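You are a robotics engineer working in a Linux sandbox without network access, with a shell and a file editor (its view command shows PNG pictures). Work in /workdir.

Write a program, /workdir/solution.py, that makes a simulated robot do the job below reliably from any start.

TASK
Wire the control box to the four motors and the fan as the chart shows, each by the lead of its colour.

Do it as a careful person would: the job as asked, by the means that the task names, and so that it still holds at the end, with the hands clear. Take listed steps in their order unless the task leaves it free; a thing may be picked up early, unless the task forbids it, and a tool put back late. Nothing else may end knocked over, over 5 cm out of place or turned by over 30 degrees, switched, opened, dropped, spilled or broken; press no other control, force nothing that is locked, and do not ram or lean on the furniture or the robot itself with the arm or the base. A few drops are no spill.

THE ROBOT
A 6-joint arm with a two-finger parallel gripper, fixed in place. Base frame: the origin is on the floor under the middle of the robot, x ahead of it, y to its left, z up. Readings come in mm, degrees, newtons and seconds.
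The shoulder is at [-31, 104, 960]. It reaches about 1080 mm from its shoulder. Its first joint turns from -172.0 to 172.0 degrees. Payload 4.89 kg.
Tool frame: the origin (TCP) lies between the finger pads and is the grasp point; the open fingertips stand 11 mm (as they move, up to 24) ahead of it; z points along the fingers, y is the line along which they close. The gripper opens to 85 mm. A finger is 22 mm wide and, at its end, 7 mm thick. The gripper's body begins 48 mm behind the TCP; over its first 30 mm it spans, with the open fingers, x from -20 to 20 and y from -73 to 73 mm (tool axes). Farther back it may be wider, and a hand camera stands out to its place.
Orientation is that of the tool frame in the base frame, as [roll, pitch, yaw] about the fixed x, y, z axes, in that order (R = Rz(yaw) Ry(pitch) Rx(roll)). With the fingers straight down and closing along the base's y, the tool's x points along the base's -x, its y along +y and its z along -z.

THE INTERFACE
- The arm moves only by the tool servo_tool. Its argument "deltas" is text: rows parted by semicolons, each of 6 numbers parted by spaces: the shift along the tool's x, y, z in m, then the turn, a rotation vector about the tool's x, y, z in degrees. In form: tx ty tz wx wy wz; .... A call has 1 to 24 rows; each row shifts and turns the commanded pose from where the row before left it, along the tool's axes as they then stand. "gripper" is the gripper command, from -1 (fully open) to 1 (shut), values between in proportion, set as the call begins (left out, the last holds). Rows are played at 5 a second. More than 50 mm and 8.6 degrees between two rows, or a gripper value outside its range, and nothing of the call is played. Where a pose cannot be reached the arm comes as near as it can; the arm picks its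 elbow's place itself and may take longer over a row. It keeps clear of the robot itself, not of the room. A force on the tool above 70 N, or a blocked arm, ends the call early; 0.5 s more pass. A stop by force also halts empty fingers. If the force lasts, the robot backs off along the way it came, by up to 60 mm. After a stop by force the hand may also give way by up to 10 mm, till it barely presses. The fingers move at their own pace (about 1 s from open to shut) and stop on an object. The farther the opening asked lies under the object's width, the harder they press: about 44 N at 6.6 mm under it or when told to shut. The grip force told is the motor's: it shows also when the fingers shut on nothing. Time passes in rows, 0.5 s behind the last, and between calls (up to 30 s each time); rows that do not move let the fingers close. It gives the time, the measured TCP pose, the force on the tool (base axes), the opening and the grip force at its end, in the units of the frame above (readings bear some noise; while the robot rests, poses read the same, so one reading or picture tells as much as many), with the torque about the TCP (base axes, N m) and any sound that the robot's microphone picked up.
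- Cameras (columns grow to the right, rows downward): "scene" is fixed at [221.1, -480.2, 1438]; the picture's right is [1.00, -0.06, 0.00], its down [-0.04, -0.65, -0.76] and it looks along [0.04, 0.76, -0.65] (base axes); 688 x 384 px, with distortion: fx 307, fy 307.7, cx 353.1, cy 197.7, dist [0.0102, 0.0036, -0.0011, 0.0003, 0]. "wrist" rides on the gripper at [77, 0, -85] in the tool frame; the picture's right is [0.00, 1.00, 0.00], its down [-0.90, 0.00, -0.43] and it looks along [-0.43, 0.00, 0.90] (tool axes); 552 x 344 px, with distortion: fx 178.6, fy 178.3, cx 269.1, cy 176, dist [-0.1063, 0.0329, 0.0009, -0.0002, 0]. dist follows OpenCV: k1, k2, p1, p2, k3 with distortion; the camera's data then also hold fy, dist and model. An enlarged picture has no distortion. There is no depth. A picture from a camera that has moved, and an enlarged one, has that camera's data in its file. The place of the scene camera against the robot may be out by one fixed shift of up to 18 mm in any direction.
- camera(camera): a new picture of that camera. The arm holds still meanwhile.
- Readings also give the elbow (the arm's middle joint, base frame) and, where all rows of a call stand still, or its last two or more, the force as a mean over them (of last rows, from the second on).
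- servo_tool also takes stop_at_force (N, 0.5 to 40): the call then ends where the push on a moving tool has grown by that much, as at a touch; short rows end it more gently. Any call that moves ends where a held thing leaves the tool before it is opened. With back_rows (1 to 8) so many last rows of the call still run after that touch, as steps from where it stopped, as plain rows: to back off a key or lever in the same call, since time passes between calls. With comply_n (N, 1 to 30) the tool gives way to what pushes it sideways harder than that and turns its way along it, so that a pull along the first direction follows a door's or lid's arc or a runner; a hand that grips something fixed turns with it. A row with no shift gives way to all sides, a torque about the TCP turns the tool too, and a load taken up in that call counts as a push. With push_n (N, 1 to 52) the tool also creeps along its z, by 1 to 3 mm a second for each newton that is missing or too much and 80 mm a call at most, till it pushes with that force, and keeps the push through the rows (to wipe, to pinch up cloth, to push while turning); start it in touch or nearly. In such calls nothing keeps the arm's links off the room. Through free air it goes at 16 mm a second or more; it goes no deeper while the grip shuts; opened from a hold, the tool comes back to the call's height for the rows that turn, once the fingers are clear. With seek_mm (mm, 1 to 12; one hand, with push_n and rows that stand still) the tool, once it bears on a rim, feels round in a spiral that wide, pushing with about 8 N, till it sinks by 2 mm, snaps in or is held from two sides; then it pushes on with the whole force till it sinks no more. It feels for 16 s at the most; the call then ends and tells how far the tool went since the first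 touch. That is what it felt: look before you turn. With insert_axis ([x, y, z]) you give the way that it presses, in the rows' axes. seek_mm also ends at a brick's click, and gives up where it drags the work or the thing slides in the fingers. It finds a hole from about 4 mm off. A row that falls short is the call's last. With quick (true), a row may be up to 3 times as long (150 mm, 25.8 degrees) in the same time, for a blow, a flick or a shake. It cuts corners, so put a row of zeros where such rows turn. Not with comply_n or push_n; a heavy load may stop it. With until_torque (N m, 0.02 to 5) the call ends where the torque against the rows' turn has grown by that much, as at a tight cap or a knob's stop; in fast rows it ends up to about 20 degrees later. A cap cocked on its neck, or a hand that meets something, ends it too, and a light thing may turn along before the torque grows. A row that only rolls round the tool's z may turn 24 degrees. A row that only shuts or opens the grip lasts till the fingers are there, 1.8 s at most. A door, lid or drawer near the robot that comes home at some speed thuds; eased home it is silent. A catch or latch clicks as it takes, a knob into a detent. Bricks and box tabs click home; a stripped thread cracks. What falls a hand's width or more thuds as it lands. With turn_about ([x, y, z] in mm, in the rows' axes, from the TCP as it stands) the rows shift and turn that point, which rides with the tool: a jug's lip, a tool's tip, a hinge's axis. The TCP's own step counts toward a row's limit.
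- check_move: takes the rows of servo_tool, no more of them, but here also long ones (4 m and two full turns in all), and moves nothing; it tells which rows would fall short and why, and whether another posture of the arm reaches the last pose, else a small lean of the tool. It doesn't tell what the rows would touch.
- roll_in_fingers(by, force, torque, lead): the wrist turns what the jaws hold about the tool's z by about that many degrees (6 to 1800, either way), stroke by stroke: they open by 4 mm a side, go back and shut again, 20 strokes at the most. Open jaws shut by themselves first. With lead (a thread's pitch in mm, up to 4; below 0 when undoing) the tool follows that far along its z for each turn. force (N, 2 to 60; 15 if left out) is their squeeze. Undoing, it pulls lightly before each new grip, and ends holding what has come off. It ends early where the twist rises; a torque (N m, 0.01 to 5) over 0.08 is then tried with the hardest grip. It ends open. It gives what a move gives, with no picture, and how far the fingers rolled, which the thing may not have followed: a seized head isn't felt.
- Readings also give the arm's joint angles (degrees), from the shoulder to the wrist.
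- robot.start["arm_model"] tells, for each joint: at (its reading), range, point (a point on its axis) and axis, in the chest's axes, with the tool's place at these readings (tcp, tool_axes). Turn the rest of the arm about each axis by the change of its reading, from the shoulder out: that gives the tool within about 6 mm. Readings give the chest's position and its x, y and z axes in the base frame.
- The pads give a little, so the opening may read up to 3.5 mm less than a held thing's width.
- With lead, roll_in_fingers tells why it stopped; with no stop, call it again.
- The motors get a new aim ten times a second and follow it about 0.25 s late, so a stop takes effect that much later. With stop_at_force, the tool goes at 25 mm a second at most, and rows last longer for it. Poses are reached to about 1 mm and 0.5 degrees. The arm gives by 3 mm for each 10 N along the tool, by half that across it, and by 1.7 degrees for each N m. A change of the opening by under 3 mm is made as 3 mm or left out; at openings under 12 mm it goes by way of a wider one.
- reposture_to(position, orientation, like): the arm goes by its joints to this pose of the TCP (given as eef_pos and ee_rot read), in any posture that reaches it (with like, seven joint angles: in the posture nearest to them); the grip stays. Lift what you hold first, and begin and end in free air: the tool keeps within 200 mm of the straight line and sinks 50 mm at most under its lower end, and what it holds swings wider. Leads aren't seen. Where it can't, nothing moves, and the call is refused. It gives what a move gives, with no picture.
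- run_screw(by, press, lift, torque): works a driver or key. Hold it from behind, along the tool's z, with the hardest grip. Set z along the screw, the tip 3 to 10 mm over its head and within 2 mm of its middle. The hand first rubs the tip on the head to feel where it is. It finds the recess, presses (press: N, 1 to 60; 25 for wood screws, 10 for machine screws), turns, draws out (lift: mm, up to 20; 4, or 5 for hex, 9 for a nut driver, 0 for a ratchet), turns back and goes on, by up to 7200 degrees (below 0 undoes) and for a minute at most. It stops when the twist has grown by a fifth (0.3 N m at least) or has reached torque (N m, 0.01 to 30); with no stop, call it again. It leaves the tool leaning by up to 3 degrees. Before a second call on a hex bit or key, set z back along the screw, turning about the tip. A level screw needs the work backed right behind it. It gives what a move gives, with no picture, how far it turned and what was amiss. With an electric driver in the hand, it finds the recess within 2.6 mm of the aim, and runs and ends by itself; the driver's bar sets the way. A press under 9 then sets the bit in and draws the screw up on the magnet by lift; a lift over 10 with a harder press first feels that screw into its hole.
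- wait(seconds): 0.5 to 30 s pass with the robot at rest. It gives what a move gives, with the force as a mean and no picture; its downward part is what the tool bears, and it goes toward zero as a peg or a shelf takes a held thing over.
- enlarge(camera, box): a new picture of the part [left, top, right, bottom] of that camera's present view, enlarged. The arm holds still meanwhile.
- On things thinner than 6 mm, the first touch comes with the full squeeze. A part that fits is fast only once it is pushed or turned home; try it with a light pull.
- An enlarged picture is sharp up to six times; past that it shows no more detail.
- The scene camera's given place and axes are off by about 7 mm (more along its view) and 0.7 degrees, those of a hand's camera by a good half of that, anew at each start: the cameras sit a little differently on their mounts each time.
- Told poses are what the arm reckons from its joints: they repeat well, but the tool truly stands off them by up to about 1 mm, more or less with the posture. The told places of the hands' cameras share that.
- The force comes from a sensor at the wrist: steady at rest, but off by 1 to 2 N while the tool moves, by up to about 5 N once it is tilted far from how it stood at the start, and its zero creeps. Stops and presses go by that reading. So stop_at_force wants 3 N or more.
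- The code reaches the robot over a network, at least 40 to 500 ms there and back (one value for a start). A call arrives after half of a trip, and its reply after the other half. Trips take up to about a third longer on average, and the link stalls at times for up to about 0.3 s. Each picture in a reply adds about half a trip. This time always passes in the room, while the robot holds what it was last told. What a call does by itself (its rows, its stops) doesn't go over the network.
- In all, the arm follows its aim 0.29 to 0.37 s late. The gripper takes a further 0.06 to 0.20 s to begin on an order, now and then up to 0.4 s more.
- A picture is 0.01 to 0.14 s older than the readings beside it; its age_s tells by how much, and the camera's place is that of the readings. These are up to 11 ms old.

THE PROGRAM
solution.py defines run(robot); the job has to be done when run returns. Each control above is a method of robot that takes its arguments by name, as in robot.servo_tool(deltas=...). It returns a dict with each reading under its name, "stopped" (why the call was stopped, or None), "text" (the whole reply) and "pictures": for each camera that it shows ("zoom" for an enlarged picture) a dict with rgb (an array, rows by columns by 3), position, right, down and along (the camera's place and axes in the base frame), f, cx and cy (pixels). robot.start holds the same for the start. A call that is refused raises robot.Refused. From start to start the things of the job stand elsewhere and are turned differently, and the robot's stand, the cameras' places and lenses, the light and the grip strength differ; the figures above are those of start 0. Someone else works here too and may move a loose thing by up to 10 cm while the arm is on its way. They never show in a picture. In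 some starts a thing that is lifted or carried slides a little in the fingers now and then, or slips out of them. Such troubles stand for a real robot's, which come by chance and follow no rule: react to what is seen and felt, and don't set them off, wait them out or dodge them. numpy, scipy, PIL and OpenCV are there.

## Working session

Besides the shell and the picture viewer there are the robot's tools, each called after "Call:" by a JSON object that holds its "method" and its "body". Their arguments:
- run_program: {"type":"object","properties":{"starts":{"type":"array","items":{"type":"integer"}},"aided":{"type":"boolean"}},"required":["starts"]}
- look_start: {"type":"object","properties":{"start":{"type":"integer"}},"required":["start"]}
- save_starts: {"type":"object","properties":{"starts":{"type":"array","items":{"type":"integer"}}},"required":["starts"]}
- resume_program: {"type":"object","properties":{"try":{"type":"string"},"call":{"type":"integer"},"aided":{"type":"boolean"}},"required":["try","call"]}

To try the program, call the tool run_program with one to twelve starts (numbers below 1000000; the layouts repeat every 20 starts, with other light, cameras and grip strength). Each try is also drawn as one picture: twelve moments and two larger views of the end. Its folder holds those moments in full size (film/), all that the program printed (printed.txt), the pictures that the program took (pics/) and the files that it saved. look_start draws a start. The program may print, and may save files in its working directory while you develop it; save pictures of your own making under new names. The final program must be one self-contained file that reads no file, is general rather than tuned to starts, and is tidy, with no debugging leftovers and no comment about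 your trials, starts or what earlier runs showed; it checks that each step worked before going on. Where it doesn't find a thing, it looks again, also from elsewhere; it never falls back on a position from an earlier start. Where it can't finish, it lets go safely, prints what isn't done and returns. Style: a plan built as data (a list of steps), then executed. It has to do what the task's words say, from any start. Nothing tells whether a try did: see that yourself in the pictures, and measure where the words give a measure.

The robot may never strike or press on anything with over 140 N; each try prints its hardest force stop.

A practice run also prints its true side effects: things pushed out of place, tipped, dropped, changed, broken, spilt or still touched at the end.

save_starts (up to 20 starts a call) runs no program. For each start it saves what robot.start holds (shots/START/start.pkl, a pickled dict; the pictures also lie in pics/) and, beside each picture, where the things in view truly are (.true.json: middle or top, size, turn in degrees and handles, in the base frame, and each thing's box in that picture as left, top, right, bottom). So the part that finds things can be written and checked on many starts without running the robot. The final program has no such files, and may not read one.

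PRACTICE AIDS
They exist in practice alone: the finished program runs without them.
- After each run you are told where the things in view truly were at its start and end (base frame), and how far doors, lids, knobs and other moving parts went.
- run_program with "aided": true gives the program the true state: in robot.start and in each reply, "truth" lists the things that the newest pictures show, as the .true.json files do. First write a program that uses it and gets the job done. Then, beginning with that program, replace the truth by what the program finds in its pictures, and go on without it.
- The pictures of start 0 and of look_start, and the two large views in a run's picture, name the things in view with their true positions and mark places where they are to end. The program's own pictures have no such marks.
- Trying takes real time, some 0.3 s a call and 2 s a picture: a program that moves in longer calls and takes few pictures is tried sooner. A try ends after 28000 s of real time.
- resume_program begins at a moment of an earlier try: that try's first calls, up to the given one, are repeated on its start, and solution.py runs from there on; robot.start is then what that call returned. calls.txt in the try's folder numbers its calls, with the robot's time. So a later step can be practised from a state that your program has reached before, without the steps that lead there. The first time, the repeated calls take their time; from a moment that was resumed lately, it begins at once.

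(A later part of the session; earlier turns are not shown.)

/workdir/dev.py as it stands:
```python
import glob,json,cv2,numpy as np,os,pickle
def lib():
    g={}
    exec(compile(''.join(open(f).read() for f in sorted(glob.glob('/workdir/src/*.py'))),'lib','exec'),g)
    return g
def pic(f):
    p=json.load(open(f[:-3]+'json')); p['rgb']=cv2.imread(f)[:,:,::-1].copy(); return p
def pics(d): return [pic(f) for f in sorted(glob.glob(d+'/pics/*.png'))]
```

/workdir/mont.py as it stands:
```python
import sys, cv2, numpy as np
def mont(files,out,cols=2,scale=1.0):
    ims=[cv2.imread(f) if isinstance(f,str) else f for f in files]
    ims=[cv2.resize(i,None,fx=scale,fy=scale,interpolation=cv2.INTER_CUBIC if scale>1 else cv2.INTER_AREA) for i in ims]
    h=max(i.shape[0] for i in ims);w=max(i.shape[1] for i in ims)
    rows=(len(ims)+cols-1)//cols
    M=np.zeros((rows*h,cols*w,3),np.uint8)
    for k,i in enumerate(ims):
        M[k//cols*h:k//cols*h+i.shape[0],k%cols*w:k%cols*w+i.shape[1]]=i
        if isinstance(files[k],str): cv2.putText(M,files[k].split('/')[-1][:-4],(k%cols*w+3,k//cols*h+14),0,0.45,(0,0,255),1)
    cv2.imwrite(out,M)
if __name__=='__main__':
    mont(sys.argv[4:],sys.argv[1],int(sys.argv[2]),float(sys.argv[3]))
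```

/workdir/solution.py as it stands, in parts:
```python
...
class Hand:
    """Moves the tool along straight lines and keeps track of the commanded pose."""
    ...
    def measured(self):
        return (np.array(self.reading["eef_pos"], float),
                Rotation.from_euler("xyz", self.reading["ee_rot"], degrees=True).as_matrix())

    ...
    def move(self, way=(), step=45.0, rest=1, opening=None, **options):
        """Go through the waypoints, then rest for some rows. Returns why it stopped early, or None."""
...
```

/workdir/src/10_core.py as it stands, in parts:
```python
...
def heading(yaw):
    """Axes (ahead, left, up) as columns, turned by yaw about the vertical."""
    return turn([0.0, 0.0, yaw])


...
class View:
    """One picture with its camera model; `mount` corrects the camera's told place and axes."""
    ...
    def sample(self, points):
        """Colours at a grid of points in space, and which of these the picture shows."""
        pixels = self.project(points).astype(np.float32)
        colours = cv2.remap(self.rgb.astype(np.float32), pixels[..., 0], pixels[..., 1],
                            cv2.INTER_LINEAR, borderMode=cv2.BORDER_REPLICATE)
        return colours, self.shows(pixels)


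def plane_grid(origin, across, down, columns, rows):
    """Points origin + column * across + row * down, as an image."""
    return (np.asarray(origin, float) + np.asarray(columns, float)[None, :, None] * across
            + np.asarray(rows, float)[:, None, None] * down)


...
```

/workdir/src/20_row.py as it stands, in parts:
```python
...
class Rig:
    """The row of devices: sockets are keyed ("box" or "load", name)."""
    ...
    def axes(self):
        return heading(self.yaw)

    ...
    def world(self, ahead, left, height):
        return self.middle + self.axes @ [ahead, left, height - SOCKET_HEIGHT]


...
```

```bash
cd /workdir && cat runs/012_start14/log.txt | cut -c1-200; sed -n 12,75p runs/012_start14/moves.txt | cut -c1-220
```

```text
[-3.1 -4.   0.2 -0.3  0.1  0.2] [859.7 -55.7 776.8]
green 0 [786. 123. 748.] -18.0 90 [740.0, 756.0] call 37
  grip 17.9 [-0.6 -0.7  0.4] [-0.5 -0.7  0.4] None
  pre [-0.1 -0.3 -0.6] 17.9 [(array([ 0.2,  0.4, -0.3]), -90.0, 90)]
   ['[-6.7  0.3 -0.4] -11 ', '[-3.8  0.6 -0.1] -19 ', '[ 0.4  0.6 -0.1] -16 heard: snap']
green 1 [813. 195. 748.] -7.0 90 [740.0, 756.0] call 58
  grip 17.9 [-0.4  0.5 -0.2] [-0.6  0.4 -0.2] None
  pre [-0.3  0.2 -0.1] 17.9 [(array([0.5, 0.4, 0.5]), -90.0, 90)]
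   ['[-5.9  0.3 -0.8] -11 ', '[-3.8  0.5 -0.8] -17 ', '[ 0.5  0.4 -0.7] -18 heard: snap']
red 0 [719. 156. 748.] -8.0 89 [740.0, 756.0] call 79
  grip 17.9 [-0.6  0.4  0.2] [-0.1  0.3  1. ] None
  pre [-0.4 -0.2  0.2] 17.9 [(array([ 1.1, -0.5, -0.2]), -90.0, 90)]
   ['[-6.6  0.7 -0.8] -13 ', '[-1.6  0.5 -0.8] -16 ', '[ 0.6  0.5 -0.9] -16 heard: snap']
red 1 [711. 251. 748.] 68.0 90 [740.0, 756.0] call 100
  grip 17.9 [-0.6 -1.   0.1] [-0.5 -0.7  0.1] None
  pre [-0.2  0.4 -0.7] 17.9 [(array([ 0.2, -0.4,  0.9]), -90.0, 90)]
   ['[-4.6  0.3 -1.3] -7 ', '[-1.1  0.4 -1.1] -12 ', '[ 1.7  0.4 -1.1] -10 heard: snap']
blue 0 [788. -50. 748.] 27.0 90 [740.0, 756.0] call 121
  grip 17.9 [-1.2 -0.4  0.6] [-1.2 -0.3  0.4] None
  pre [-0.5 -0.1 -0.7] 17.9 [(array([ 0.2, -0.5, -0.5]), -89.0, 90)]
   ['[-5.1  0.4 -0.7] -10 ', '[-2.3  0.4 -0.7] -17 ', '[ 1.6  0.3 -0.7] -17 heard: snap']
blue 1 [752.  16. 748.] 48.0 90 [740.0, 756.0] call 142
  grip 17.9 [-0.8 -0.1  0. ] [-0.7 -0.1  0. ] None
  pre [-0.7 -0.1 -1.1] 17.9 [(array([1.2, 0.6, 0.7]), -90.0, 90)]
   ['[-4.5  0.6 -0.9] -9 ', '[ 0.1  0.6 -0.9] -13 ', '[ 1.6  0.7 -0.8] -18 heard: snap']
yellow 0 [ 736. -208.  748.] -54.0 88 [740.0, 757.0] call 163
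  grip 17.9 [0.9 0.1 0.9] [ 0.1  0.8 -0.1] None
  pre [-0.8 -0.2 -0.4] 17.9 [(array([0.4, 0.6, 0.5]), -90.0, 89)]
   ['[-5.1  0.1 -1. ] -10 ', '[-1.4  0.3 -0.7] -16 ', '[ 2.5  0.5 -1.2] -13 heard: snap']
yellow 1 [ 705. -237.  748.] -53.0 90 [740.0, 756.0] call 184
  grip 17.9 [-0.1  0.  -1.2] [-0.2  0.1 -1.1] None
  pre [-0.3  0.1 -0.8] 17.9 [(array([ 1.1, -0.4,  0.6]), -90.0, 90)]
   ['[-5.4  0.5 -1.1] -13 ', '[ 0.9  0.4 -0.9] -12 heard: snap']
black 0 [ 694. -281.  748.] 5.0 90 [740.0, 756.0] call 204
  grip 17.9 [-0.6  0.1  0. ] [-0.5  0.  -0.1] None
  pre [-0.5  0.  -0.8] 17.9 [(array([-1.6, -0.4,  0.5]), -89.0, 90)]
   ['[-4.1 -0.5 -0.7] -8 ', '[-0.6  0.  -0.8] -16 ', '[ 2.9  0.5 -0.8] -16 heard: snap']
black 1 [ 707. -336.  748.] -83.0 90 [740.0, 756.0] call 225
  grip 17.9 [ 0.4  0.2 -0.6] [ 0.5  0.4 -1. ] None
  pre [-0.3  0.1 -0.9] 17.9 [(array([ 1.7, -1.1,  0.9]), -90.0, 90)]
   ['[-5.1  0.4 -0.7] -16 ', '[ 1.6  0.8 -0.8] -15 heard: snap']
23 [811.6 -31.1 887.5] [-0.6 -0.   0.2] [-0.2  0.1  0.1] [-1.  1. -2.] {'rest': 2} ["joints allow a turn about the tool's z of: [220.0, -130.0]"]
25 [775.8  -2.  897.3] [-0.2  0.1  0.1] [ 0.1 -0.1 -0.1] [-1.  0. -4.] {'rest': 2} ["joints allow a turn about the tool's z of: [180.0, -160.0]"]
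27 [ 724.2  -56.1 1065.2] [-0.2 -0.   0.1] [-0.  0.  0.] [-1.  1. -3.] {'rest': 2} ["joints allow a turn about the tool's z of: [190.0, -160.0]"]
30 [ 680.   115.7 1000.5] [-0.   0.5  0.3] [-0.  -0.3 -0.1] [-0. -0. -1.] {'opening': 85} ["joints allow a turn about the tool's z of: [170.0, -170.0]"]
32 [772.4 228.  890.8] [ 0.   0.5 -0.3] [-0.  -0.1 -0.2] [ 0.  0. -1.] {'rest': 2} ["joints allow a turn about the tool's z of: [160.0, -180.0]"]
34 [772.4  18.  890.8] [0.2 0.3 0.1] [ 0.1 -0.1 -0.3] [-0.  0. -2.] {'rest': 2} ["joints allow a turn about the tool's z of: [180.0, -160.0]"]
36 [862.1 123.  875.9] [-0.1  0.3 -0.5] [-0.1  0.1  0. ] [-0.  0.  1.] {'rest': 2} ["joints allow a turn about the tool's z of: [170.0, -170.0]"]
38 [780.8 124.7 839.5] [0.  0.1 0.1] [ 0.1  0.1 -0.2] [ 0.  0. -0.] {'opening': 32, 'rest': 2} ["joints allow a turn about the tool's z of: [150.0, -190.0]"]
40 [780.8 124.7 769.5] [ 0.4  0.1 -0.3] [ 0.1  0.1 -0.2] [-1. -1.  0.] {'rest': 1, 'stop_at_force': 8} ["joints allow a turn about the tool's z of: [150.0, -190.0]"]
41 [780.8 124.7 769.5] [ 0.4  0.2 -0.1] [ 0.1  0.1 -0.2] [-1. -1.  0.] {'rest': 3, 'opening': 0} ["joints allow a turn about the tool's z of: [150.0, -190.0]"]
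43 [826.3  67.6 797.8] [ 0.1  0.  -0.1] [ 0.   0.1 -0.2] [-0. -0. -1.] {'rest': 2, 'stop_at_force': 8} ["joints allow a turn about the tool's z of: [180.0, -170.0]"]
45 [837.3  67.6 797.8] [-2.7  0.3 -0.4] [ 0.   0.5 -0.3] [-11.  -0.   2.] {'rest': 2} ["joints allow a turn about the tool's z of: [180.0, -170.0]"]
46 [842.3  67.6 797.8] [-4.8  0.6 -0.1] [ 0.   1.  -0.2] [-19.   1.   3.] {'rest': 2} ["joints allow a turn about the tool's z of: [180.0, -170.0]"]
47 [845.3  67.6 797.8] [-3.6  0.6 -0.1] [-0.   0.8 -0.1] [-16.   1.   2.] {'rest': 2} ["joints allow a turn about the tool's z of: [180.0, -170.0]", 'heard: snap']
48 [841.3  67.6 797.8] [ 0.2  0.6 -0.4] [ 0.   0.1 -0.2] [-2.  0. -1.] {'rest': 2} ["joints allow a turn about the tool's z of: [180.0, -170.0]"]
49 [841.3  67.6 797.8] [ 0.2  0.6 -0.3] [ 0.   0.1 -0.2] [-1.  0. -0.] {'rest': 2, 'opening': 30} ["joints allow a turn about the tool's z of: [180.0, -170.0]"]
50 [837.3  67.6 847.8] [0.5 0.3 0.1] [ 0.   0.1 -0.2] [-0. -0. -1.] {} ["joints allow a turn about the tool's z of: [180.0, -170.0]"]
51 [ 680.   115.7 1000.5] [-0.2 -0.1 -0.8] [-0.  -0.3 -0.1] [ 0.  0. -1.] {'opening': 85} ["joints allow a turn about the tool's z of: [170.0, -170.0]"]
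53 [799.4 300.  890.8] [ 0.4  0.3 -0.7] [-0.1 -0.   0.2] [-0.  1. -1.] {'rest': 2} ["joints allow a turn about the tool's z of: [160.0, -180.0]"]
55 [799.4  90.  890.8] [ 0.2 -0.2 -0.6] [-0.1 -0.1  0.2] [-0.  0. -1.] {'rest': 2} ["joints allow a turn about the tool's z of: [170.0, -170.0]"]
57 [889.1 195.  875.9] [ 0.3 -0.4  0.1] [ 0.1 -0.2  0.1] [-1.  0.  1.] {'rest': 2} ["joints allow a turn about the tool's z of: [170.0, -180.0]"]
59 [807.5 195.7 839.5] [-0.1 -0.6 -0.1] [ 0.2 -0.   0. ] [-0.  0. -1.] {'opening': 32, 'rest': 2} ["joints allow a turn about the tool's z of: [160.0, -180.0]"]
61 [807.5 195.7 769.5] [ 0.1 -0.5 -0.6] [ 0.2 -0.   0. ] [-0.  0. -0.] {'rest': 1, 'stop_at_force': 8} ["joints allow a turn about the tool's z of: [160.0, -180.0]"]
62 [807.5 195.7 769.5] [ 0.1 -0.5 -0.5] [ 0.2 -0.   0. ] [-1.  0. -0.] {'rest': 3, 'opening': 0} ["joints allow a turn about the tool's z of: [160.0, -180.0]"]
64 [826.  164.6 798. ] [ 0.5  0.  -0.1] [ 0.1  0.  -0.1] [-0.  0. -0.] {'rest': 2, 'stop_at_force': 8} ["joints allow a turn about the tool's z of: [170.0, -170.0]"]
66 [837.  164.6 798. ] [-1.9  0.3 -0.8] [ 0.2  0.5 -0.1] [-11.   0.   1.] {'rest': 2} ["joints allow a turn about the tool's z of: [170.0, -170.0]"]
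67 [842.  164.6 798. ] [-4.8  0.5 -0.8] [ 0.1  0.8 -0.1] [-17.  -0.   3.] {'rest': 2} ["joints allow a turn about the tool's z of: [170.0, -170.0]"]
68 [845.  164.6 798. ] [-3.5  0.4 -0.7] [ 0.2  0.7 -0.1] [-18.   1.   1.] {'rest': 2} ["joints allow a turn about the tool's z of: [170.0, -170.0]", 'heard: snap']
69 [841.  164.6 798. ] [ 0.3  0.3 -1. ] [0.3 0.  0.1] [-1.  2. -2.] {'rest': 2} ["joints allow a turn about the tool's z of: [170.0, -170.0]"]
70 [841.  164.6 798. ] [ 0.2 -0.8  0.2] [0.3 0.  0.1] [-1.  0. -1.] {'rest': 2, 'opening': 30} ["joints allow a turn about the tool's z of: [170.0, -170.0]"]
71 [837.  164.6 848. ] [ 0.9 -0.2 -0.5] [0.3 0.  0.1] [-1. -0. -1.] {} ["joints allow a turn about the tool's z of: [170.0, -170.0]"]
72 [ 680.   141.  1000.5] [ 0.9 -0.6 -0.7] [-0.2 -0.2  0.2] [-1.  0. -0.] {'opening': 85} ["joints allow a turn about the tool's z of: [170.0, -170.0]"]
74 [705.4 261.  890.8] [ 1.3 -0.2 -0.5] [0.1 0.  0.1] [ 0.  1. -1.] {'rest': 2} ["joints allow a turn about the tool's z of: [160.0, -180.0]"]
76 [705.4  51.  890.8] [ 0.4 -0.5 -0.3] [0.1 0.  0.1] [-1.  0. -1.] {'rest': 2} ["joints allow a turn about the tool's z of: [180.0, -160.0]"]
78 [795.1 156.  875.9] [ 0.4 -0.7 -0.5] [-0.  0. -0.] [0. 1. 0.] {'rest': 2} ["joints allow a turn about the tool's z of: [170.0, -170.0]"]
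80 [713.6 156.8 839.5] [ 0.2 -0.5 -0.2] [ 0.1 -0.  -0.1] [-0.  0.  0.] {'opening': 32, 'rest': 2} ["joints allow a turn about the tool's z of: [160.0, -180.0]"]
82 [713.6 156.8 769.5] [ 1.  -0.8 -0.8] [ 0.1  0.1 -0.1] [-1.  0.  0.] {'rest': 1, 'stop_at_force': 8} ["joints allow a turn about the tool's z of: [160.0, -180.0]"]
83 [713.6 156.8 769.5] [ 1.2 -0.7 -0.3] [ 0.1  0.1 -0.2] [-0.  0.  1.] {'rest': 3, 'opening': 0} ["joints allow a turn about the tool's z of: [160.0, -180.0]"]
85 [826.4  23.5 797.7] [ 1.1 -0.4 -0.4] [ 0.1 -0.3  0. ] [-0. -0.  0.] {'rest': 2, 'stop_at_force': 8} ["joints allow a turn about the tool's z of: [180.0, -160.0]"]
87 [837.4  23.5 797.7] [-2.6  0.7 -0.8] [0.3 0.4 0.1] [-13.   2.   3.] {'rest': 2} ["joints allow a turn about the tool's z of: [180.0, -160.0]"]
88 [842.4  23.5 797.7] [-2.6  0.5 -0.8] [0.3 0.4 0.2] [-16.   3.   3.] {'rest': 2} ["joints allow a turn about the tool's z of: [180.0, -160.0]"]
89 [845.4  23.5 797.7] [-3.4  0.5 -0.9] [0.3 0.5 0.3] [-16.   3.   2.] {'rest': 2} ["joints allow a turn about the tool's z of: [180.0, -160.0]", 'heard: snap']
90 [841.4  23.5 797.7] [ 0.4  0.5 -1.1] [0.3 0.  0.3] [-4.  3. -0.] {'rest': 2} ["joints allow a turn about the tool's z of: [180.0, -160.0]"]
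91 [841.4  23.5 797.7] [ 1.1 -0.3 -0.2] [ 0.3 -0.1  0.3] [-2.  1. -1.] {'rest': 2, 'opening': 30} ["joints allow a turn about the tool's z of: [180.0, -160.0]"]
92 [837.4  23.5 847.7] [ 0.9 -0.4 -0.6] [ 0.3 -0.1  0.3] [-1. -0. -1.] {} ["joints allow a turn about the tool's z of: [180.0, -160.0]"]
93 [ 680.   141.  1000.5] [ 1.  -0.3 -0.6] [ 0.2 -0.1 -0.2] [-1.  0. -0.] {'opening': 85} ["joints allow a turn about the tool's z of: [170.0, -170.0]"]
95 [697.4 356.  890.8] [ 0.6 -0.7 -0. ] [ 0.2 -0.  -0.1] [-1.  0. -1.] {'rest': 2} ["joints allow a turn about the tool's z of: [150.0, -190.0]"]
97 [697.4 146.  890.8] [ 1.1 -1.  -0.7] [ 0.2 -0.  -0.1] [-1.  0. -1.] {'rest': 2} ["joints allow a turn about the tool's z of: [170.0, -170.0]"]
99 [787.1 251.  875.9] [ 1.  -0.8 -0.7] [-0.  -0.2 -0.2] [-0. -0.  1.] {'rest': 2} ["joints allow a turn about the tool's z of: [160.0, -180.0]"]
101 [708.9 245.9 839.5] [ 0.8 -1.1 -0.1] [ 0.1 -0.2 -0.1] [-0. -0. -0.] {'opening': 32, 'rest': 2} ["joints allow a turn about the tool's z of: [230.0, -110.0]"]
103 [708.9 245.9 769.5] [ 1.1 -0.  -0.6] [ 0.1 -0.2 -0.1] [-1. -1.  0.] {'rest': 1, 'stop_at_force': 8} ["joints allow a turn about the tool's z of: [230.0, -110.0]"]
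104 [708.9 245.9 769.5] [ 1.1 -0.1 -0.5] [ 0.1 -0.2 -0.1] [-0. -1.  0.] {'rest': 3, 'opening': 0} ["joints allow a turn about the tool's z of: [230.0, -110.0]"]
106 [825.3 259.4 798.6] [ 0.8 -0.4 -0.1] [0.1 0.1 0.1] [-0.  0. -1.] {'rest': 2, 'stop_at_force': 8} ["joints allow a turn about the tool's z of: [160.0, -180.0]"]
108 [836.3 259.4 798.6] [-0.6  0.3 -1.3] [0.2 0.5 0.3] [-7.  1. -1.] {'rest': 2} ["joints allow a turn about the tool's z of: [160.0, -180.0]"]
109 [841.3 259.4 798.6] [-2.1  0.4 -1.1] [0.2 0.7 0.3] [-12.   1.  -0.] {'rest': 2} ["joints allow a turn about the tool's z of: [160.0, -180.0]"]
110 [844.3 259.4 798.6] [-2.3  0.4 -1.1] [0.2 0.7 0.3] [-10.   2.  -1.] {'rest': 2} ["joints allow a turn about the tool's z of: [160.0, -180.0]", 'heard: snap']
111 [840.3 259.4 798.6] [ 1.5  0.4 -1.3] [0.2 0.1 0.3] [ 0.  3. -3.] {'rest': 2} ["joints allow a turn about the tool's z of: [160.0, -180.0]"]
112 [840.3 259.4 798.6] [ 1.5 -0.3 -0.4] [ 0.2  0.1 -0.1] [-0.  1. -1.] {'rest': 2, 'opening': 30} ["joints allow a turn about the tool's z of: [160.0, -180.0]"]
113 [836.3 259.4 848.6] [ 0.8 -0.9 -0.1] [ 0.2  0.1 -0.1] [-0. -0. -1.] {} ["joints allow a turn about the tool's z of: [160.0, -180.0]"]
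114 [ 680.4 -111.  1000.5] [ 0.9 -0.3 -0.8] [ 0.3 -0.1 -0.1] [-1.  1. -1.] {'opening': 85} ["joints allow a turn about the tool's z of: [190.0, -150.0]"]
116 [774.4  55.  890.8] [ 1.1 -0.2 -0.2] [ 0.3  0.2 -0.2] [-0.  0. -1.] {'rest': 2} ["joints allow a turn about the tool's z of: [180.0, -160.0]"]
118 [ 774.4 -155.   890.8] [ 1.2 -0.4 -0.9] [ 0.3  0.2 -0.1] [-0. -0. -1.] {'rest': 2} ["joints allow a turn about the tool's z of: [200.0, -150.0]"]
120 [864.1 -50.  875.9] [ 0.8 -0.2 -1.2] [-0.1 -0.2  0.1] [-0.  0.  0.] {'rest': 2} ["joints allow a turn about the tool's z of: [180.0, -160.0]"]
122 [783.1 -52.5 839.5] [ 1.3 -0.  -0.4] [ 0.1 -0.2 -0.1] [-0. -0. -0.] {'opening': 32, 'rest': 2} ["joints allow a turn about the tool's z of: [210.0, -130.0]"]
```

```bash
cd /workdir && cat > v2.py <<'E'
import pickle,sys,cv2,numpy as np
from mont import mont
ims=[]
for s in (3,8,10,18):
    mount,mid,yaw,socks,data,chart,seats=pickle.load(open(f'runs/011_start{s}/out.pkl','rb'))
    for p in [chart[0],seats[1]]:
        ims.append(np.ascontiguousarray(p['rgb'][::-1,::-1,::-1]))
mont(ims,'pics/v2.png',2,1.0)
E
python3 v2.py; python3 - <<'E'
import json,glob,numpy as np
for s in range(20):
    fs=sorted(glob.glob(f'/workdir/shots/{s}/pics/*scene.true.json')+glob.glob(f'/workdir/shots/{s}/*scene.true.json'))
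    T=json.load(open(fs[0])); T=T['things'] if isinstance(T,dict) else T
    P=[(t['name'][:3],[int(v) for v in t.get('centre',t.get('middle'))[:2]],int(t['yaw']+90)) for t in T if t['name'].endswith('plug')]
    P.sort(key=lambda p:-p[1][1])
    C=[(t.get('centre'),t.get('yaw'),t.get('size')) for t in T if 'chart' in t['name']]
    print(s,' '.join(f'{n}{c[0]},{c[1]}' for n,c,y in P),C)
E
```

```text
0 red631,396 red650,322 gre605,257 gre601,184 blu647,97 blu662,23 yel554,-69 yel572,-143 bla655,-163 bla666,-238 []
1 red764,412 red727,346 gre655,213 gre654,137 blu759,78 blu745,4 yel689,-98 yel733,-160 bla689,-220 bla723,-289 []
2 red677,418 red687,343 gre725,228 gre712,153 blu766,58 blu742,-14 yel680,-86 yel712,-155 bla713,-230 bla681,-298 []
3 red678,291 gre761,259 red660,217 gre756,183 blu726,94 blu705,21 yel717,-51 yel729,-126 bla723,-209 bla748,-281 []
4 red702,324 red708,248 gre644,187 blu706,148 gre646,111 blu717,73 yel612,-146 yel653,-210 bla624,-301 bla656,-369 []
5 red689,350 red720,280 gre815,248 gre817,172 blu827,129 blu832,53 yel770,34 yel774,-42 bla727,-170 bla724,-246 []
6 red704,502 red668,435 gre616,200 blu695,148 gre614,124 blu668,77 yel687,-67 yel663,-139 bla618,-193 bla586,-262 []
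7 red696,370 red674,297 gre796,242 gre790,167 blu750,60 blu749,-15 yel683,-28 yel679,-105 bla678,-207 bla708,-277 []
8 red773,411 red762,336 gre727,289 gre710,215 blu799,153 blu817,79 yel770,-64 yel795,-136 bla729,-179 bla732,-259 []
9 red860,348 red873,273 gre822,188 gre806,114 blu849,-4 blu813,-71 yel866,-144 yel860,-219 bla838,-333 bla802,-400 []
10 red586,190 gre649,124 red580,114 gre651,47 blu681,-41 blu682,-117 yel673,-175 yel679,-250 bla605,-276 bla604,-352 []
11 red599,294 red627,224 gre599,100 gre563,36 blu604,-54 yel563,-119 blu632,-127 yel558,-195 bla560,-309 bla515,-370 [([954.0, 0.0, 873.0], -92.0, [420.0, 193.0, 265.0])]
12 red844,380 red871,309 gre801,261 gre778,188 blu864,81 blu847,7 yel743,-51 yel757,-126 bla846,-281 bla799,-341 []
13 red622,303 red614,228 gre734,205 gre733,129 blu724,79 blu745,6 yel707,-47 yel732,-118 bla664,-204 bla702,-270 []
14 red705,254 gre810,195 red707,178 gre786,123 blu752,16 blu788,-50 yel708,-162 yel700,-232 bla694,-281 bla700,-357 []
15 red651,416 red651,341 gre650,287 gre641,213 blu608,144 blu565,81 yel663,-12 yel666,-88 bla659,-250 bla703,-312 []
16 red661,420 red693,351 gre633,227 gre618,152 blu711,90 blu718,14 yel648,-76 yel623,-148 bla704,-151 bla699,-227 []
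17 red766,237 red806,172 gre701,-25 gre699,-101 blu770,-108 blu758,-183 yel722,-252 yel751,-313 bla807,-411 bla781,-482 []
18 red604,318 red610,242 gre705,116 gre710,40 blu650,-61 blu679,-131 yel639,-165 yel645,-252 bla712,-260 bla680,-329 []
19 red612,277 red609,201 gre648,110 gre642,34 blu701,-33 blu693,-109 yel626,-156 yel592,-224 bla640,-286 bla644,-362 []
```

View /workdir/pics/v2.png

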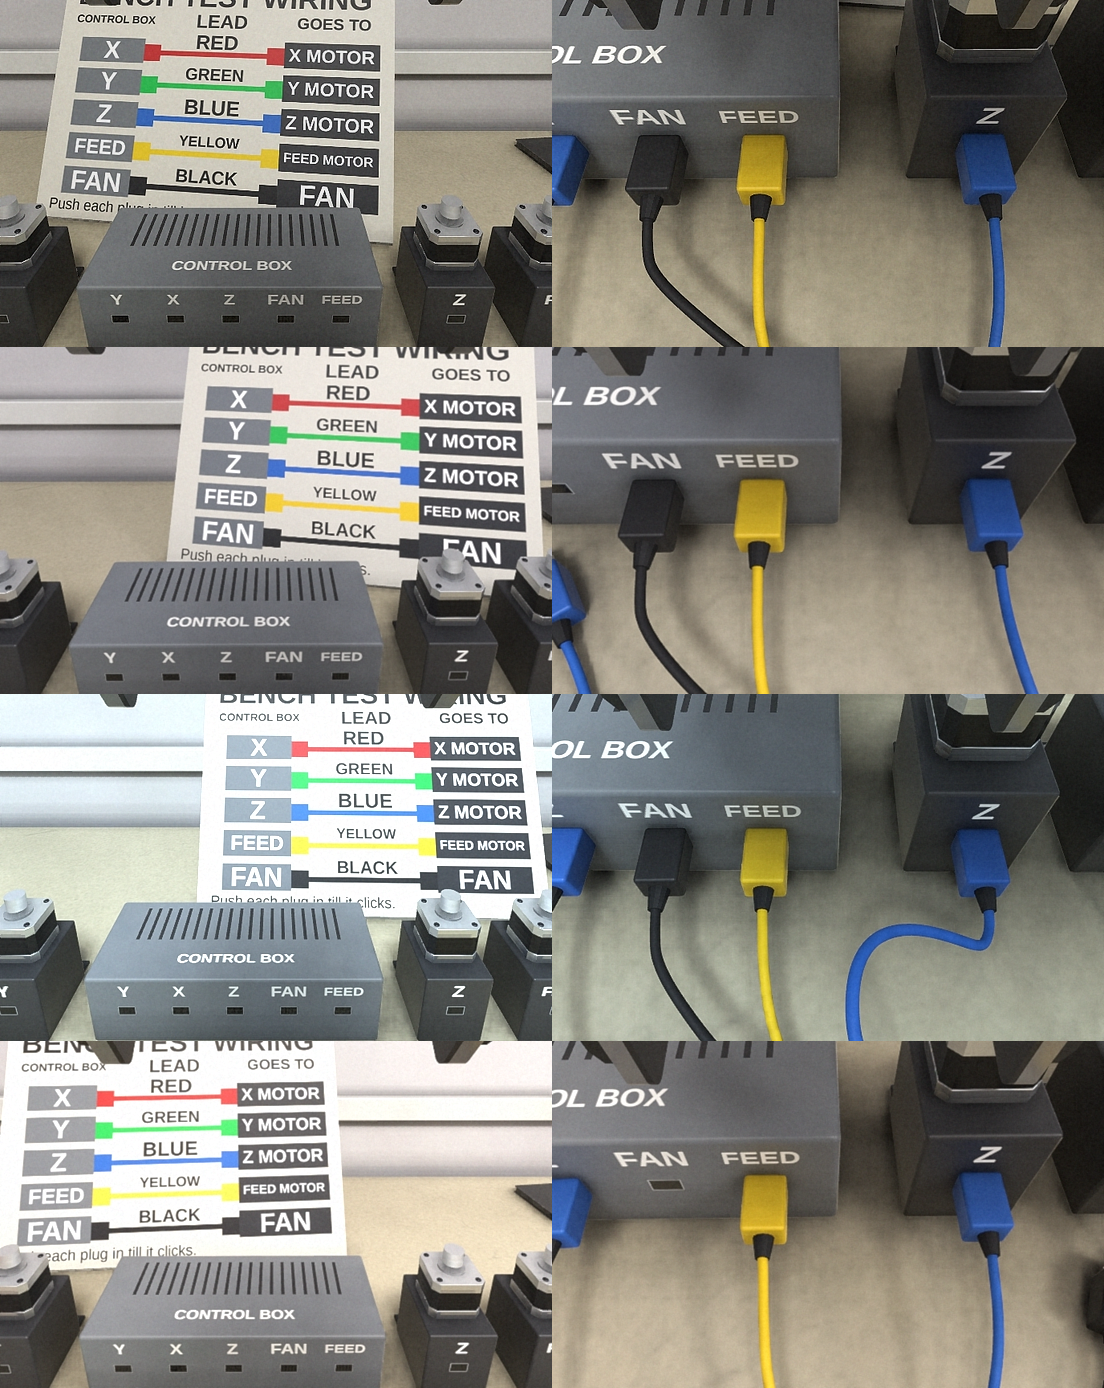

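```bash
cd /workdir && cat > exp2.py <<'E'
def run(robot):
    np.set_printoptions(precision=1,suppress=True)
    robot.start.setdefault('pictures',{}).setdefault('wrist',None)
    h=Hand(robot); p0=h.position.copy(); R=h.axes
    def go(d):
        h.move([(p0+[d,0,0],R)],rest=3); print(d,(h.measured()[0]-p0),h.force,h.heard)
    for d in (0,-1,-2,-3,-4,-5,-6,-7,-8,0,2,4,6,8,10,0): go(d)
    print('sideways')
    for d in (2,4,6,8,10,0):
        h.move([(p0+[0,d,0],R)],rest=3); print(d,(h.measured()[0]-p0),h.force,h.heard)
    for d in (4,8,0): go(d)
E
cat src/*.py exp2.py > solution.py
```

```text
(no output)
```

Call:
{"method": "resume_program", "body": {"try": "012_start14", "call": 48}}

```text
start 14: the program ran to its end; ended at 121 s after 25 calls; force stops 0; side effects: rig green plug b is still touched; picture: runs/013_start14/film.png
truly, at the start (base frame, mm): red lead middle [596.0, 214.0, 743.0]; red plug middle [705.0, 254.0, 748.0], turned -90.0 degrees; red plug middle [707.0, 178.0, 748.0], turned -89.0 degrees; green lead middle [694.0, 193.0, 743.0]; green plug middle [810.0, 195.0, 748.0], turned -108.0 degrees; green plug middle [786.0, 123.0, 748.0], turned -108.0 degrees; blue lead middle [673.0, -68.0, 745.0]; blue plug middle [752.0, 16.0, 748.0], turned -62.0 degrees; blue plug middle [788.0, -50.0, 748.0], turned -63.0 degrees; yellow lead middle [601.0, -166.0, 744.0]; yellow plug middle [708.0, -162.0, 749.0], turned -120.0 degrees; yellow plug middle [700.0, -232.0, 748.0], turned -102.0 degrees; black lead middle [588.0, -328.0, 742.0]; black plug middle [694.0, -281.0, 748.0], turned -85.0 degrees; black plug middle [700.0, -357.0, 748.0], turned -85.0 degrees
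truly, at the end (base frame, mm): red lead middle [597.0, 212.0, 743.0]; red plug middle [705.0, 254.0, 748.0], turned -90.0 degrees; red plug middle [707.0, 176.0, 748.0], turned -83.0 degrees; green lead middle [724.0, 134.0, 750.0]; green plug middle [813.0, 195.0, 748.0], turned -96.0 degrees; green plug middle [847.0, 68.0, 776.0], turned -90.0 degrees; blue lead middle [673.0, -68.0, 745.0]; blue plug middle [752.0, 16.0, 748.0], turned -62.0 degrees; blue plug middle [788.0, -50.0, 748.0], turned -63.0 degrees; yellow lead middle [601.0, -166.0, 744.0]; yellow plug middle [708.0, -162.0, 749.0], turned -120.0 degrees; yellow plug middle [700.0, -232.0, 748.0], turned -102.0 degrees; black lead middle [588.0, -328.0, 742.0]; black plug middle [694.0, -281.0, 748.0], turned -85.0 degrees; black plug middle [700.0, -357.0, 748.0], turned -85.0 degrees; wiring chart middle [1107.0, -84.0, 873.0], turned -98.0 degrees
0 [0. 0. 0.] [-1.4  0.2 -0.7] 
-1 [-0.1 -0.1  0. ] [ 2.9  1.8 -2.5] 
-2 [-0.2 -0.1  0. ] [ 3.4  2.2 -2.8] 
-3 [-0.2 -0.1 -0.1] [ 6.9  1.9 -3.2] 
-4 [-0.3 -0.1 -0.2] [10.3  1.6 -3.8] 
-5 [-0.4 -0.1 -0.2] [13.6  1.2 -4.4] 
-6 [-3.4 -0.2  0.3] [11.2  2.1 -4. ] 
-7 [-3.4 -0.2  0.2] [10.2  2.1 -4.2] 
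-8 [-3.5 -0.2  0.2] [13.1  1.9 -4.8] 
0 [-3.1 -0.2  0.6] [-8.1  1.6 -0.4] 
2 [-2.9 -0.2  0.8] [-16.4  -0.    0.2] 
4 [-0.1 -0.2  0.4] [-15.    1.2   1.1] 
6 [ 0.  -0.1  0.4] [-20.9   0.7   0.6] 
8 [ 0.  -0.2  0.5] [-27.4   1.4   1.9] 
10 [ 0.2 -0.1  0.5] [-33.5  -0.2   3.3] 
0 [-0.2 -0.2  0.1] [-1.8  0.5 -3.7] 
sideways
2 [-0.2 -0.1  0.1] [-2.1 -1.9 -3.7] 
4 [-0.1  0.1  0.2] [-3.5 -6.4 -3.5] 
6 [-0.1  0.3  0.2] [ -1.9 -11.   -3.9] 
8 [0.  0.5 0.2] [ -3.4 -14.9  -3.7] 
10 [0.  0.8 0.2] [ -2.  -19.5  -4.7] 
0 [-0.1  0.1  0.1] [-0.1  0.2 -3.6] 
4 [0.2 0.  0.3] [-12.8   2.   -0.5] 
8 [0.3 0.  0.4] [-26.8   1.2   1.7] 
0 [0.  0.  0.1] [-0.3  2.6 -3.4]
```

```bash
cd /workdir && cat > t_col.py <<'E'
from dev import *
globals().update(lib())
np.set_printoptions(precision=2,suppress=True,linewidth=200)
for s in (3,8,10,14,18):
    mount,mid,yaw,socks,data,chart,seats=pickle.load(open(f'runs/011_start{s}/out.pkl','rb'))
    rig=Rig(mid,yaw,socks)
    v=View(data[0]['over'],mount)
    g=plane_grid(rig.world(0,136,0),rig.axes[:,1],rig.axes[:,0],np.arange(-200,200,4),np.arange(-250,-40,4))
    c,seen=v.sample(g); white=np.median(c[seen],0); print('start',s,'white',white)
    done=set()
    for r in data:
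        if r['col'] in done: continue
        done.add(r['col']); t=r['truth']; H=heading(t['yaw']+90); out=[]
        for p in r['views'][:1]+r['views'][2:]+[r['grip'][0]]:
            v=View(p,mount)
            pts=np.array([[[0,0,8],[-13,5,3],[0,9,0],[19,0,3.5],[-18,0,3],[0,16,-8],[0,-16,-8]]])@H.T+t['centre']
            c,_=v.sample(pts); out.append(c[0]/white)
        print('  ',r['col'],'top',out[0][0],out[1][0],out[2][0],'rear',out[0][1],'side',out[0][2],'tip',out[1][3],'boot',out[0][4].max(),'bench',out[1][5:].mean(1))
E
python3 t_col.py
```

```text
start 3 white [180.17 169.38 144.86]
   green top [0.18 0.83 0.41] [0.39 1.13 0.66] [0.17 0.38 0.23] rear [0.17 0.59 0.29] side [0.2  0.48 0.26] tip [1.23 1.31 1.42] boot 0.23666506 bench [0.87 0.92]
   red top [0.78 0.23 0.27] [1.15 0.51 0.59] [0.45 0.27 0.31] rear [0.48 0.15 0.15] side [0.49 0.25 0.25] tip [1.34 1.42 1.54] boot 0.24670334 bench [0.91 0.89]
   blue top [0.22 0.41 0.87] [0.39 0.6  1.15] [0.24 0.3  0.54] rear [0.12 0.18 0.37] side [0.25 0.32 0.55] tip [1.11 1.16 1.27] boot 0.2055659 bench [0.77 0.75]
   yellow top [0.97 0.87 0.25] [1.1  0.98 0.41] [0.38 0.32 0.15] rear [0.66 0.6  0.31] side [0.54 0.46 0.16] tip [1.02 1.07 1.18] boot 0.19841976 bench [0.71 0.71]
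   black top [0.24 0.24 0.29] [0.35 0.37 0.43] [0.21 0.19 0.22] rear [0.19 0.21 0.22] side [0.13 0.13 0.12] tip [1.09 1.13 1.22] boot 0.21098617 bench [0.72 0.77]
start 8 white [156.73 147.55 129.55]
   green top [0.27 1.09 0.55] [0.48 1.35 0.81] [0.29 0.53 0.39] rear [0.2  0.55 0.31] side [0.25 0.48 0.3 ] tip [1.57 1.64 1.81] boot 0.32202137 bench [1.06 1.14]
   red top [0.94 0.28 0.33] [1.29 0.52 0.61] [0.42 0.23 0.27] rear [0.54 0.17 0.18] side [0.47 0.21 0.23] tip [1.45 1.51 1.67] boot 0.25491852 bench [1.08 0.53]
   blue top [0.26 0.5  1.08] [0.51 0.82 1.62] [0.16 0.21 0.37] rear [0.25 0.4  0.79] side [0.17 0.25 0.5 ] tip [1.36 1.43 1.59] boot 0.28983432 bench [1.03 1.05]
   yellow top [1.09 0.97 0.29] [1.49 1.35 0.54] [0.4  0.34 0.19] rear [0.76 0.65 0.27] side [0.42 0.39 0.33] tip [1.49 1.55 1.71] boot 0.24306886 bench [0.67 1.02]
   black top [0.27 0.28 0.34] [0.43 0.45 0.53] [0.23 0.22 0.25] rear [0.16 0.16 0.17] side [0.21 0.2  0.2 ] tip [1.44 1.49 1.66] boot 0.2925932 bench [0.91 0.99]
start 10 white [186.73 190.46 173.63]
   green top [0.21 0.8  0.42] [0.31 0.88 0.51] [0.23 0.43 0.31] rear [0.16 0.48 0.27] side [0.2  0.5  0.28] tip [1.02 1.07 1.16] boot 0.25463176 bench [0.68 0.69]
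   red top [0.81 0.26 0.31] [0.85 0.36 0.42] [0.45 0.26 0.3 ] rear [0.46 0.19 0.2 ] side [0.51 0.26 0.27] tip [1.01 1.06 1.15] boot 0.2449014 bench [0.63 0.64]
   blue top [0.28 0.51 1.06] [0.33 0.53 1.06] [0.22 0.29 0.49] rear [0.19 0.3  0.58] side [0.17 0.27 0.51] tip [1.03 1.08 1.17] boot 0.285139 bench [0.69 0.67]
   yellow top [1.09 0.97 0.28] [1.07 0.96 0.39] [0.54 0.49 0.25] rear [0.57 0.5  0.14] side [0.59 0.53 0.25] tip [1.02 1.06 1.16] boot 0.23548602 bench [0.67 0.66]
   black top [0.27 0.3  0.35] [0.36 0.39 0.44] [0.21 0.23 0.27] rear [0.2  0.2  0.23] side [0.26 0.25 0.26] tip [1.17 1.21 1.32] boot 0.30340168 bench [0.73 0.9 ]
start 14 white [155.01 142.19 120.95]
   green top [0.23 0.97 0.47] [0.38 1.29 0.71] [0.18 0.38 0.25] rear [0.12 0.42 0.19] side [0.26 0.44 0.29] tip [1.46 1.52 1.68] boot 0.2186463 bench [0.96 1.  ]
   red top [0.96 0.3  0.34] [1.25 0.5  0.57] [0.42 0.23 0.26] rear [0.46 0.15 0.14] side [0.39 0.2  0.19] tip [1.46 1.53 1.66] boot 0.23826633 bench [0.94 1.  ]
   blue top [0.27 0.52 1.09] [0.41 0.69 1.38] [0.22 0.31 0.59] rear [0.36 0.49 0.85] side [0.14 0.24 0.48] tip [1.37 1.44 1.58] boot 0.25879067 bench [0.91 0.88]
   yellow top [1.41 1.27 0.34] [1.32 1.19 0.41] [0.41 0.34 0.17] rear [0.53 0.46 0.1 ] side [1.36 1.21 0.36] tip [1.23 1.28 1.38] boot 0.38913873 bench [0.79 0.67]
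   black top [0.31 0.31 0.37] [0.34 0.36 0.42] [0.2  0.2  0.22] rear [0.22 0.22 0.24] side [0.2  0.18 0.18] tip [1.29 1.34 1.48] boot 0.3672741 bench [0.7  0.85]
start 18 white [195.87 181.3  156.57]
   green top [0.25 0.91 0.48] [0.36 1.01 0.59] [0.2  0.41 0.28] rear [0.07 0.25 0.12] side [0.2  0.51 0.28] tip [1.09 1.14 1.25] boot 0.32384017 bench [0.69 0.8 ]
   red top [0.89 0.29 0.33] [0.98 0.39 0.46] [0.42 0.23 0.25] rear [0.15 0.08 0.08] side [0.52 0.22 0.22] tip [1.15 1.2  1.31] boot 0.3065504 bench [0.72 0.82]
   blue top [0.3  0.56 1.15] [0.39 0.64 1.27] [0.21 0.27 0.47] rear [0.06 0.07 0.12] side [0.17 0.27 0.52] tip [1.13 1.19 1.3 ] boot 0.31714132 bench [0.75 0.91]
   yellow top [1.3  1.19 0.38] [1.3  1.19 0.45] [0.45 0.4  0.23] rear [0.15 0.13 0.05] side [0.66 0.56 0.19] tip [1.19 1.25 1.37] boot 0.30637577 bench [0.74 0.71]
   black top [0.28 0.28 0.32] [0.36 0.37 0.44] [0.2  0.2  0.22] rear [0.13 0.13 0.14] side [0.32 0.32 0.32] tip [1.04 1.1  1.19] boot 0.36287314 bench [0.63 0.86]
```

```bash
cd /workdir && cat > v3.py <<'E'
import pickle,sys,cv2,numpy as np
from mont import mont
ims=[]
for s,cols in ((3,('black','yellow')),(10,('black',)),(14,('black','blue'))):
    mount,mid,yaw,socks,data,chart,seats=pickle.load(open(f'runs/011_start{s}/out.pkl','rb'))
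    for c in cols:
        rs=[r for r in data if r['col']==c and 'pre' in r]
        for p in [rs[0]['grip'][0],rs[0]['pre'][0],rs[-1]['pre'][0]]:
            ims.append(np.ascontiguousarray(p['rgb'][::-1,::-1,::-1]))
mont(ims,'pics/v3.png',3,0.7)
E
python3 v3.py
```

```text
(no output)
```

View /workdir/pics/v3.png

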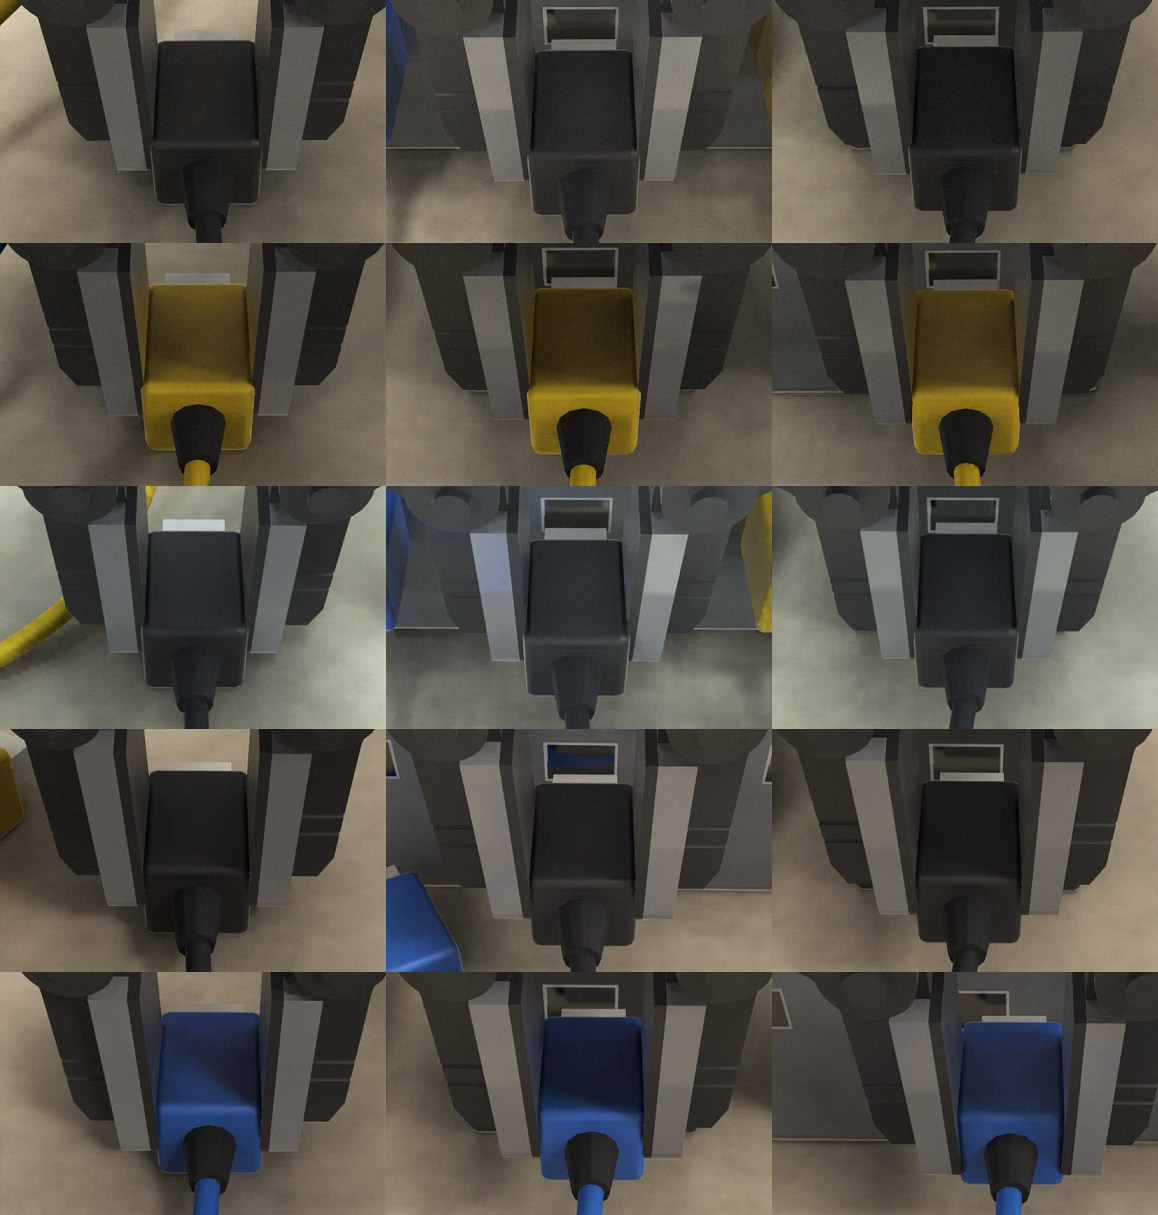

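```bash
cd /workdir && cat > t_slide.py <<'E'
from dev import *
globals().update(lib())
np.set_printoptions(precision=1,suppress=True,linewidth=200)
for d in sorted(glob.glob('runs/01[12]_start*')):
    mount,mid,yaw,socks,data,chart,seats=pickle.load(open(d+'/out.pkl','rb'))
    out=[]
    for r in data:
        if 'pre' not in r or not r['pre_truth']: continue
        p0,R0=r['grip'][1]; p1,R1=r['pre'][1]
        t=min(r['pre_truth'],key=lambda t:np.linalg.norm(t['centre']-p1))
        a=R0.T@(np.array(r['truth']['centre'])-p0); b=R1.T@(np.array(t['centre'])-p1)
        e=R1@(b-a); out.append(f"{e[0]:.0f},{e[2]:.0f},{t['tilt']}")
    print(d,' | '.join(out))
E
python3 t_slide.py
```

```text
runs/011_start10 -1,0,90 | 1,-0,90 | 1,-0,90 | -0,0,90 | -0,-0,90 | -0,0,90 | 0,-1,90 | 0,-1,90 | -0,0,90 | 0,-0,90
runs/011_start14 1,-0,90 | 0,-0,90 | 0,1,90 | -0,0,90 | 1,-0,90 | 1,-0,90 | -0,0,90 | 1,0,90
runs/011_start18 0,-0,90 | -1,-0,90 | -0,-0,90 | 0,1,90 | -0,0,90 | -0,-0,90 | 5,1,90 | -0,0,90
runs/011_start3 -0,0,90 | 1,0,90 | -1,0,90 | 1,-0,90 | -0,0,90 | 0,0,90 | -1,-1,90 | 1,-0,90 | 0,0,90 | -1,0,90
runs/011_start8 0,-0,90 | 1,-0,90 | 1,0,90 | -0,-0,90 | -2,-0,90 | 0,-0,90 | 1,0,90 | -0,-0,90
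runs/012_start14 0,-0,90 | 0,0,90 | 1,-0,90 | -0,1,90 | 0,0,90 | 0,0,90 | 0,0,89 | 0,0,90 | -1,0,90 | -0,1,90
```

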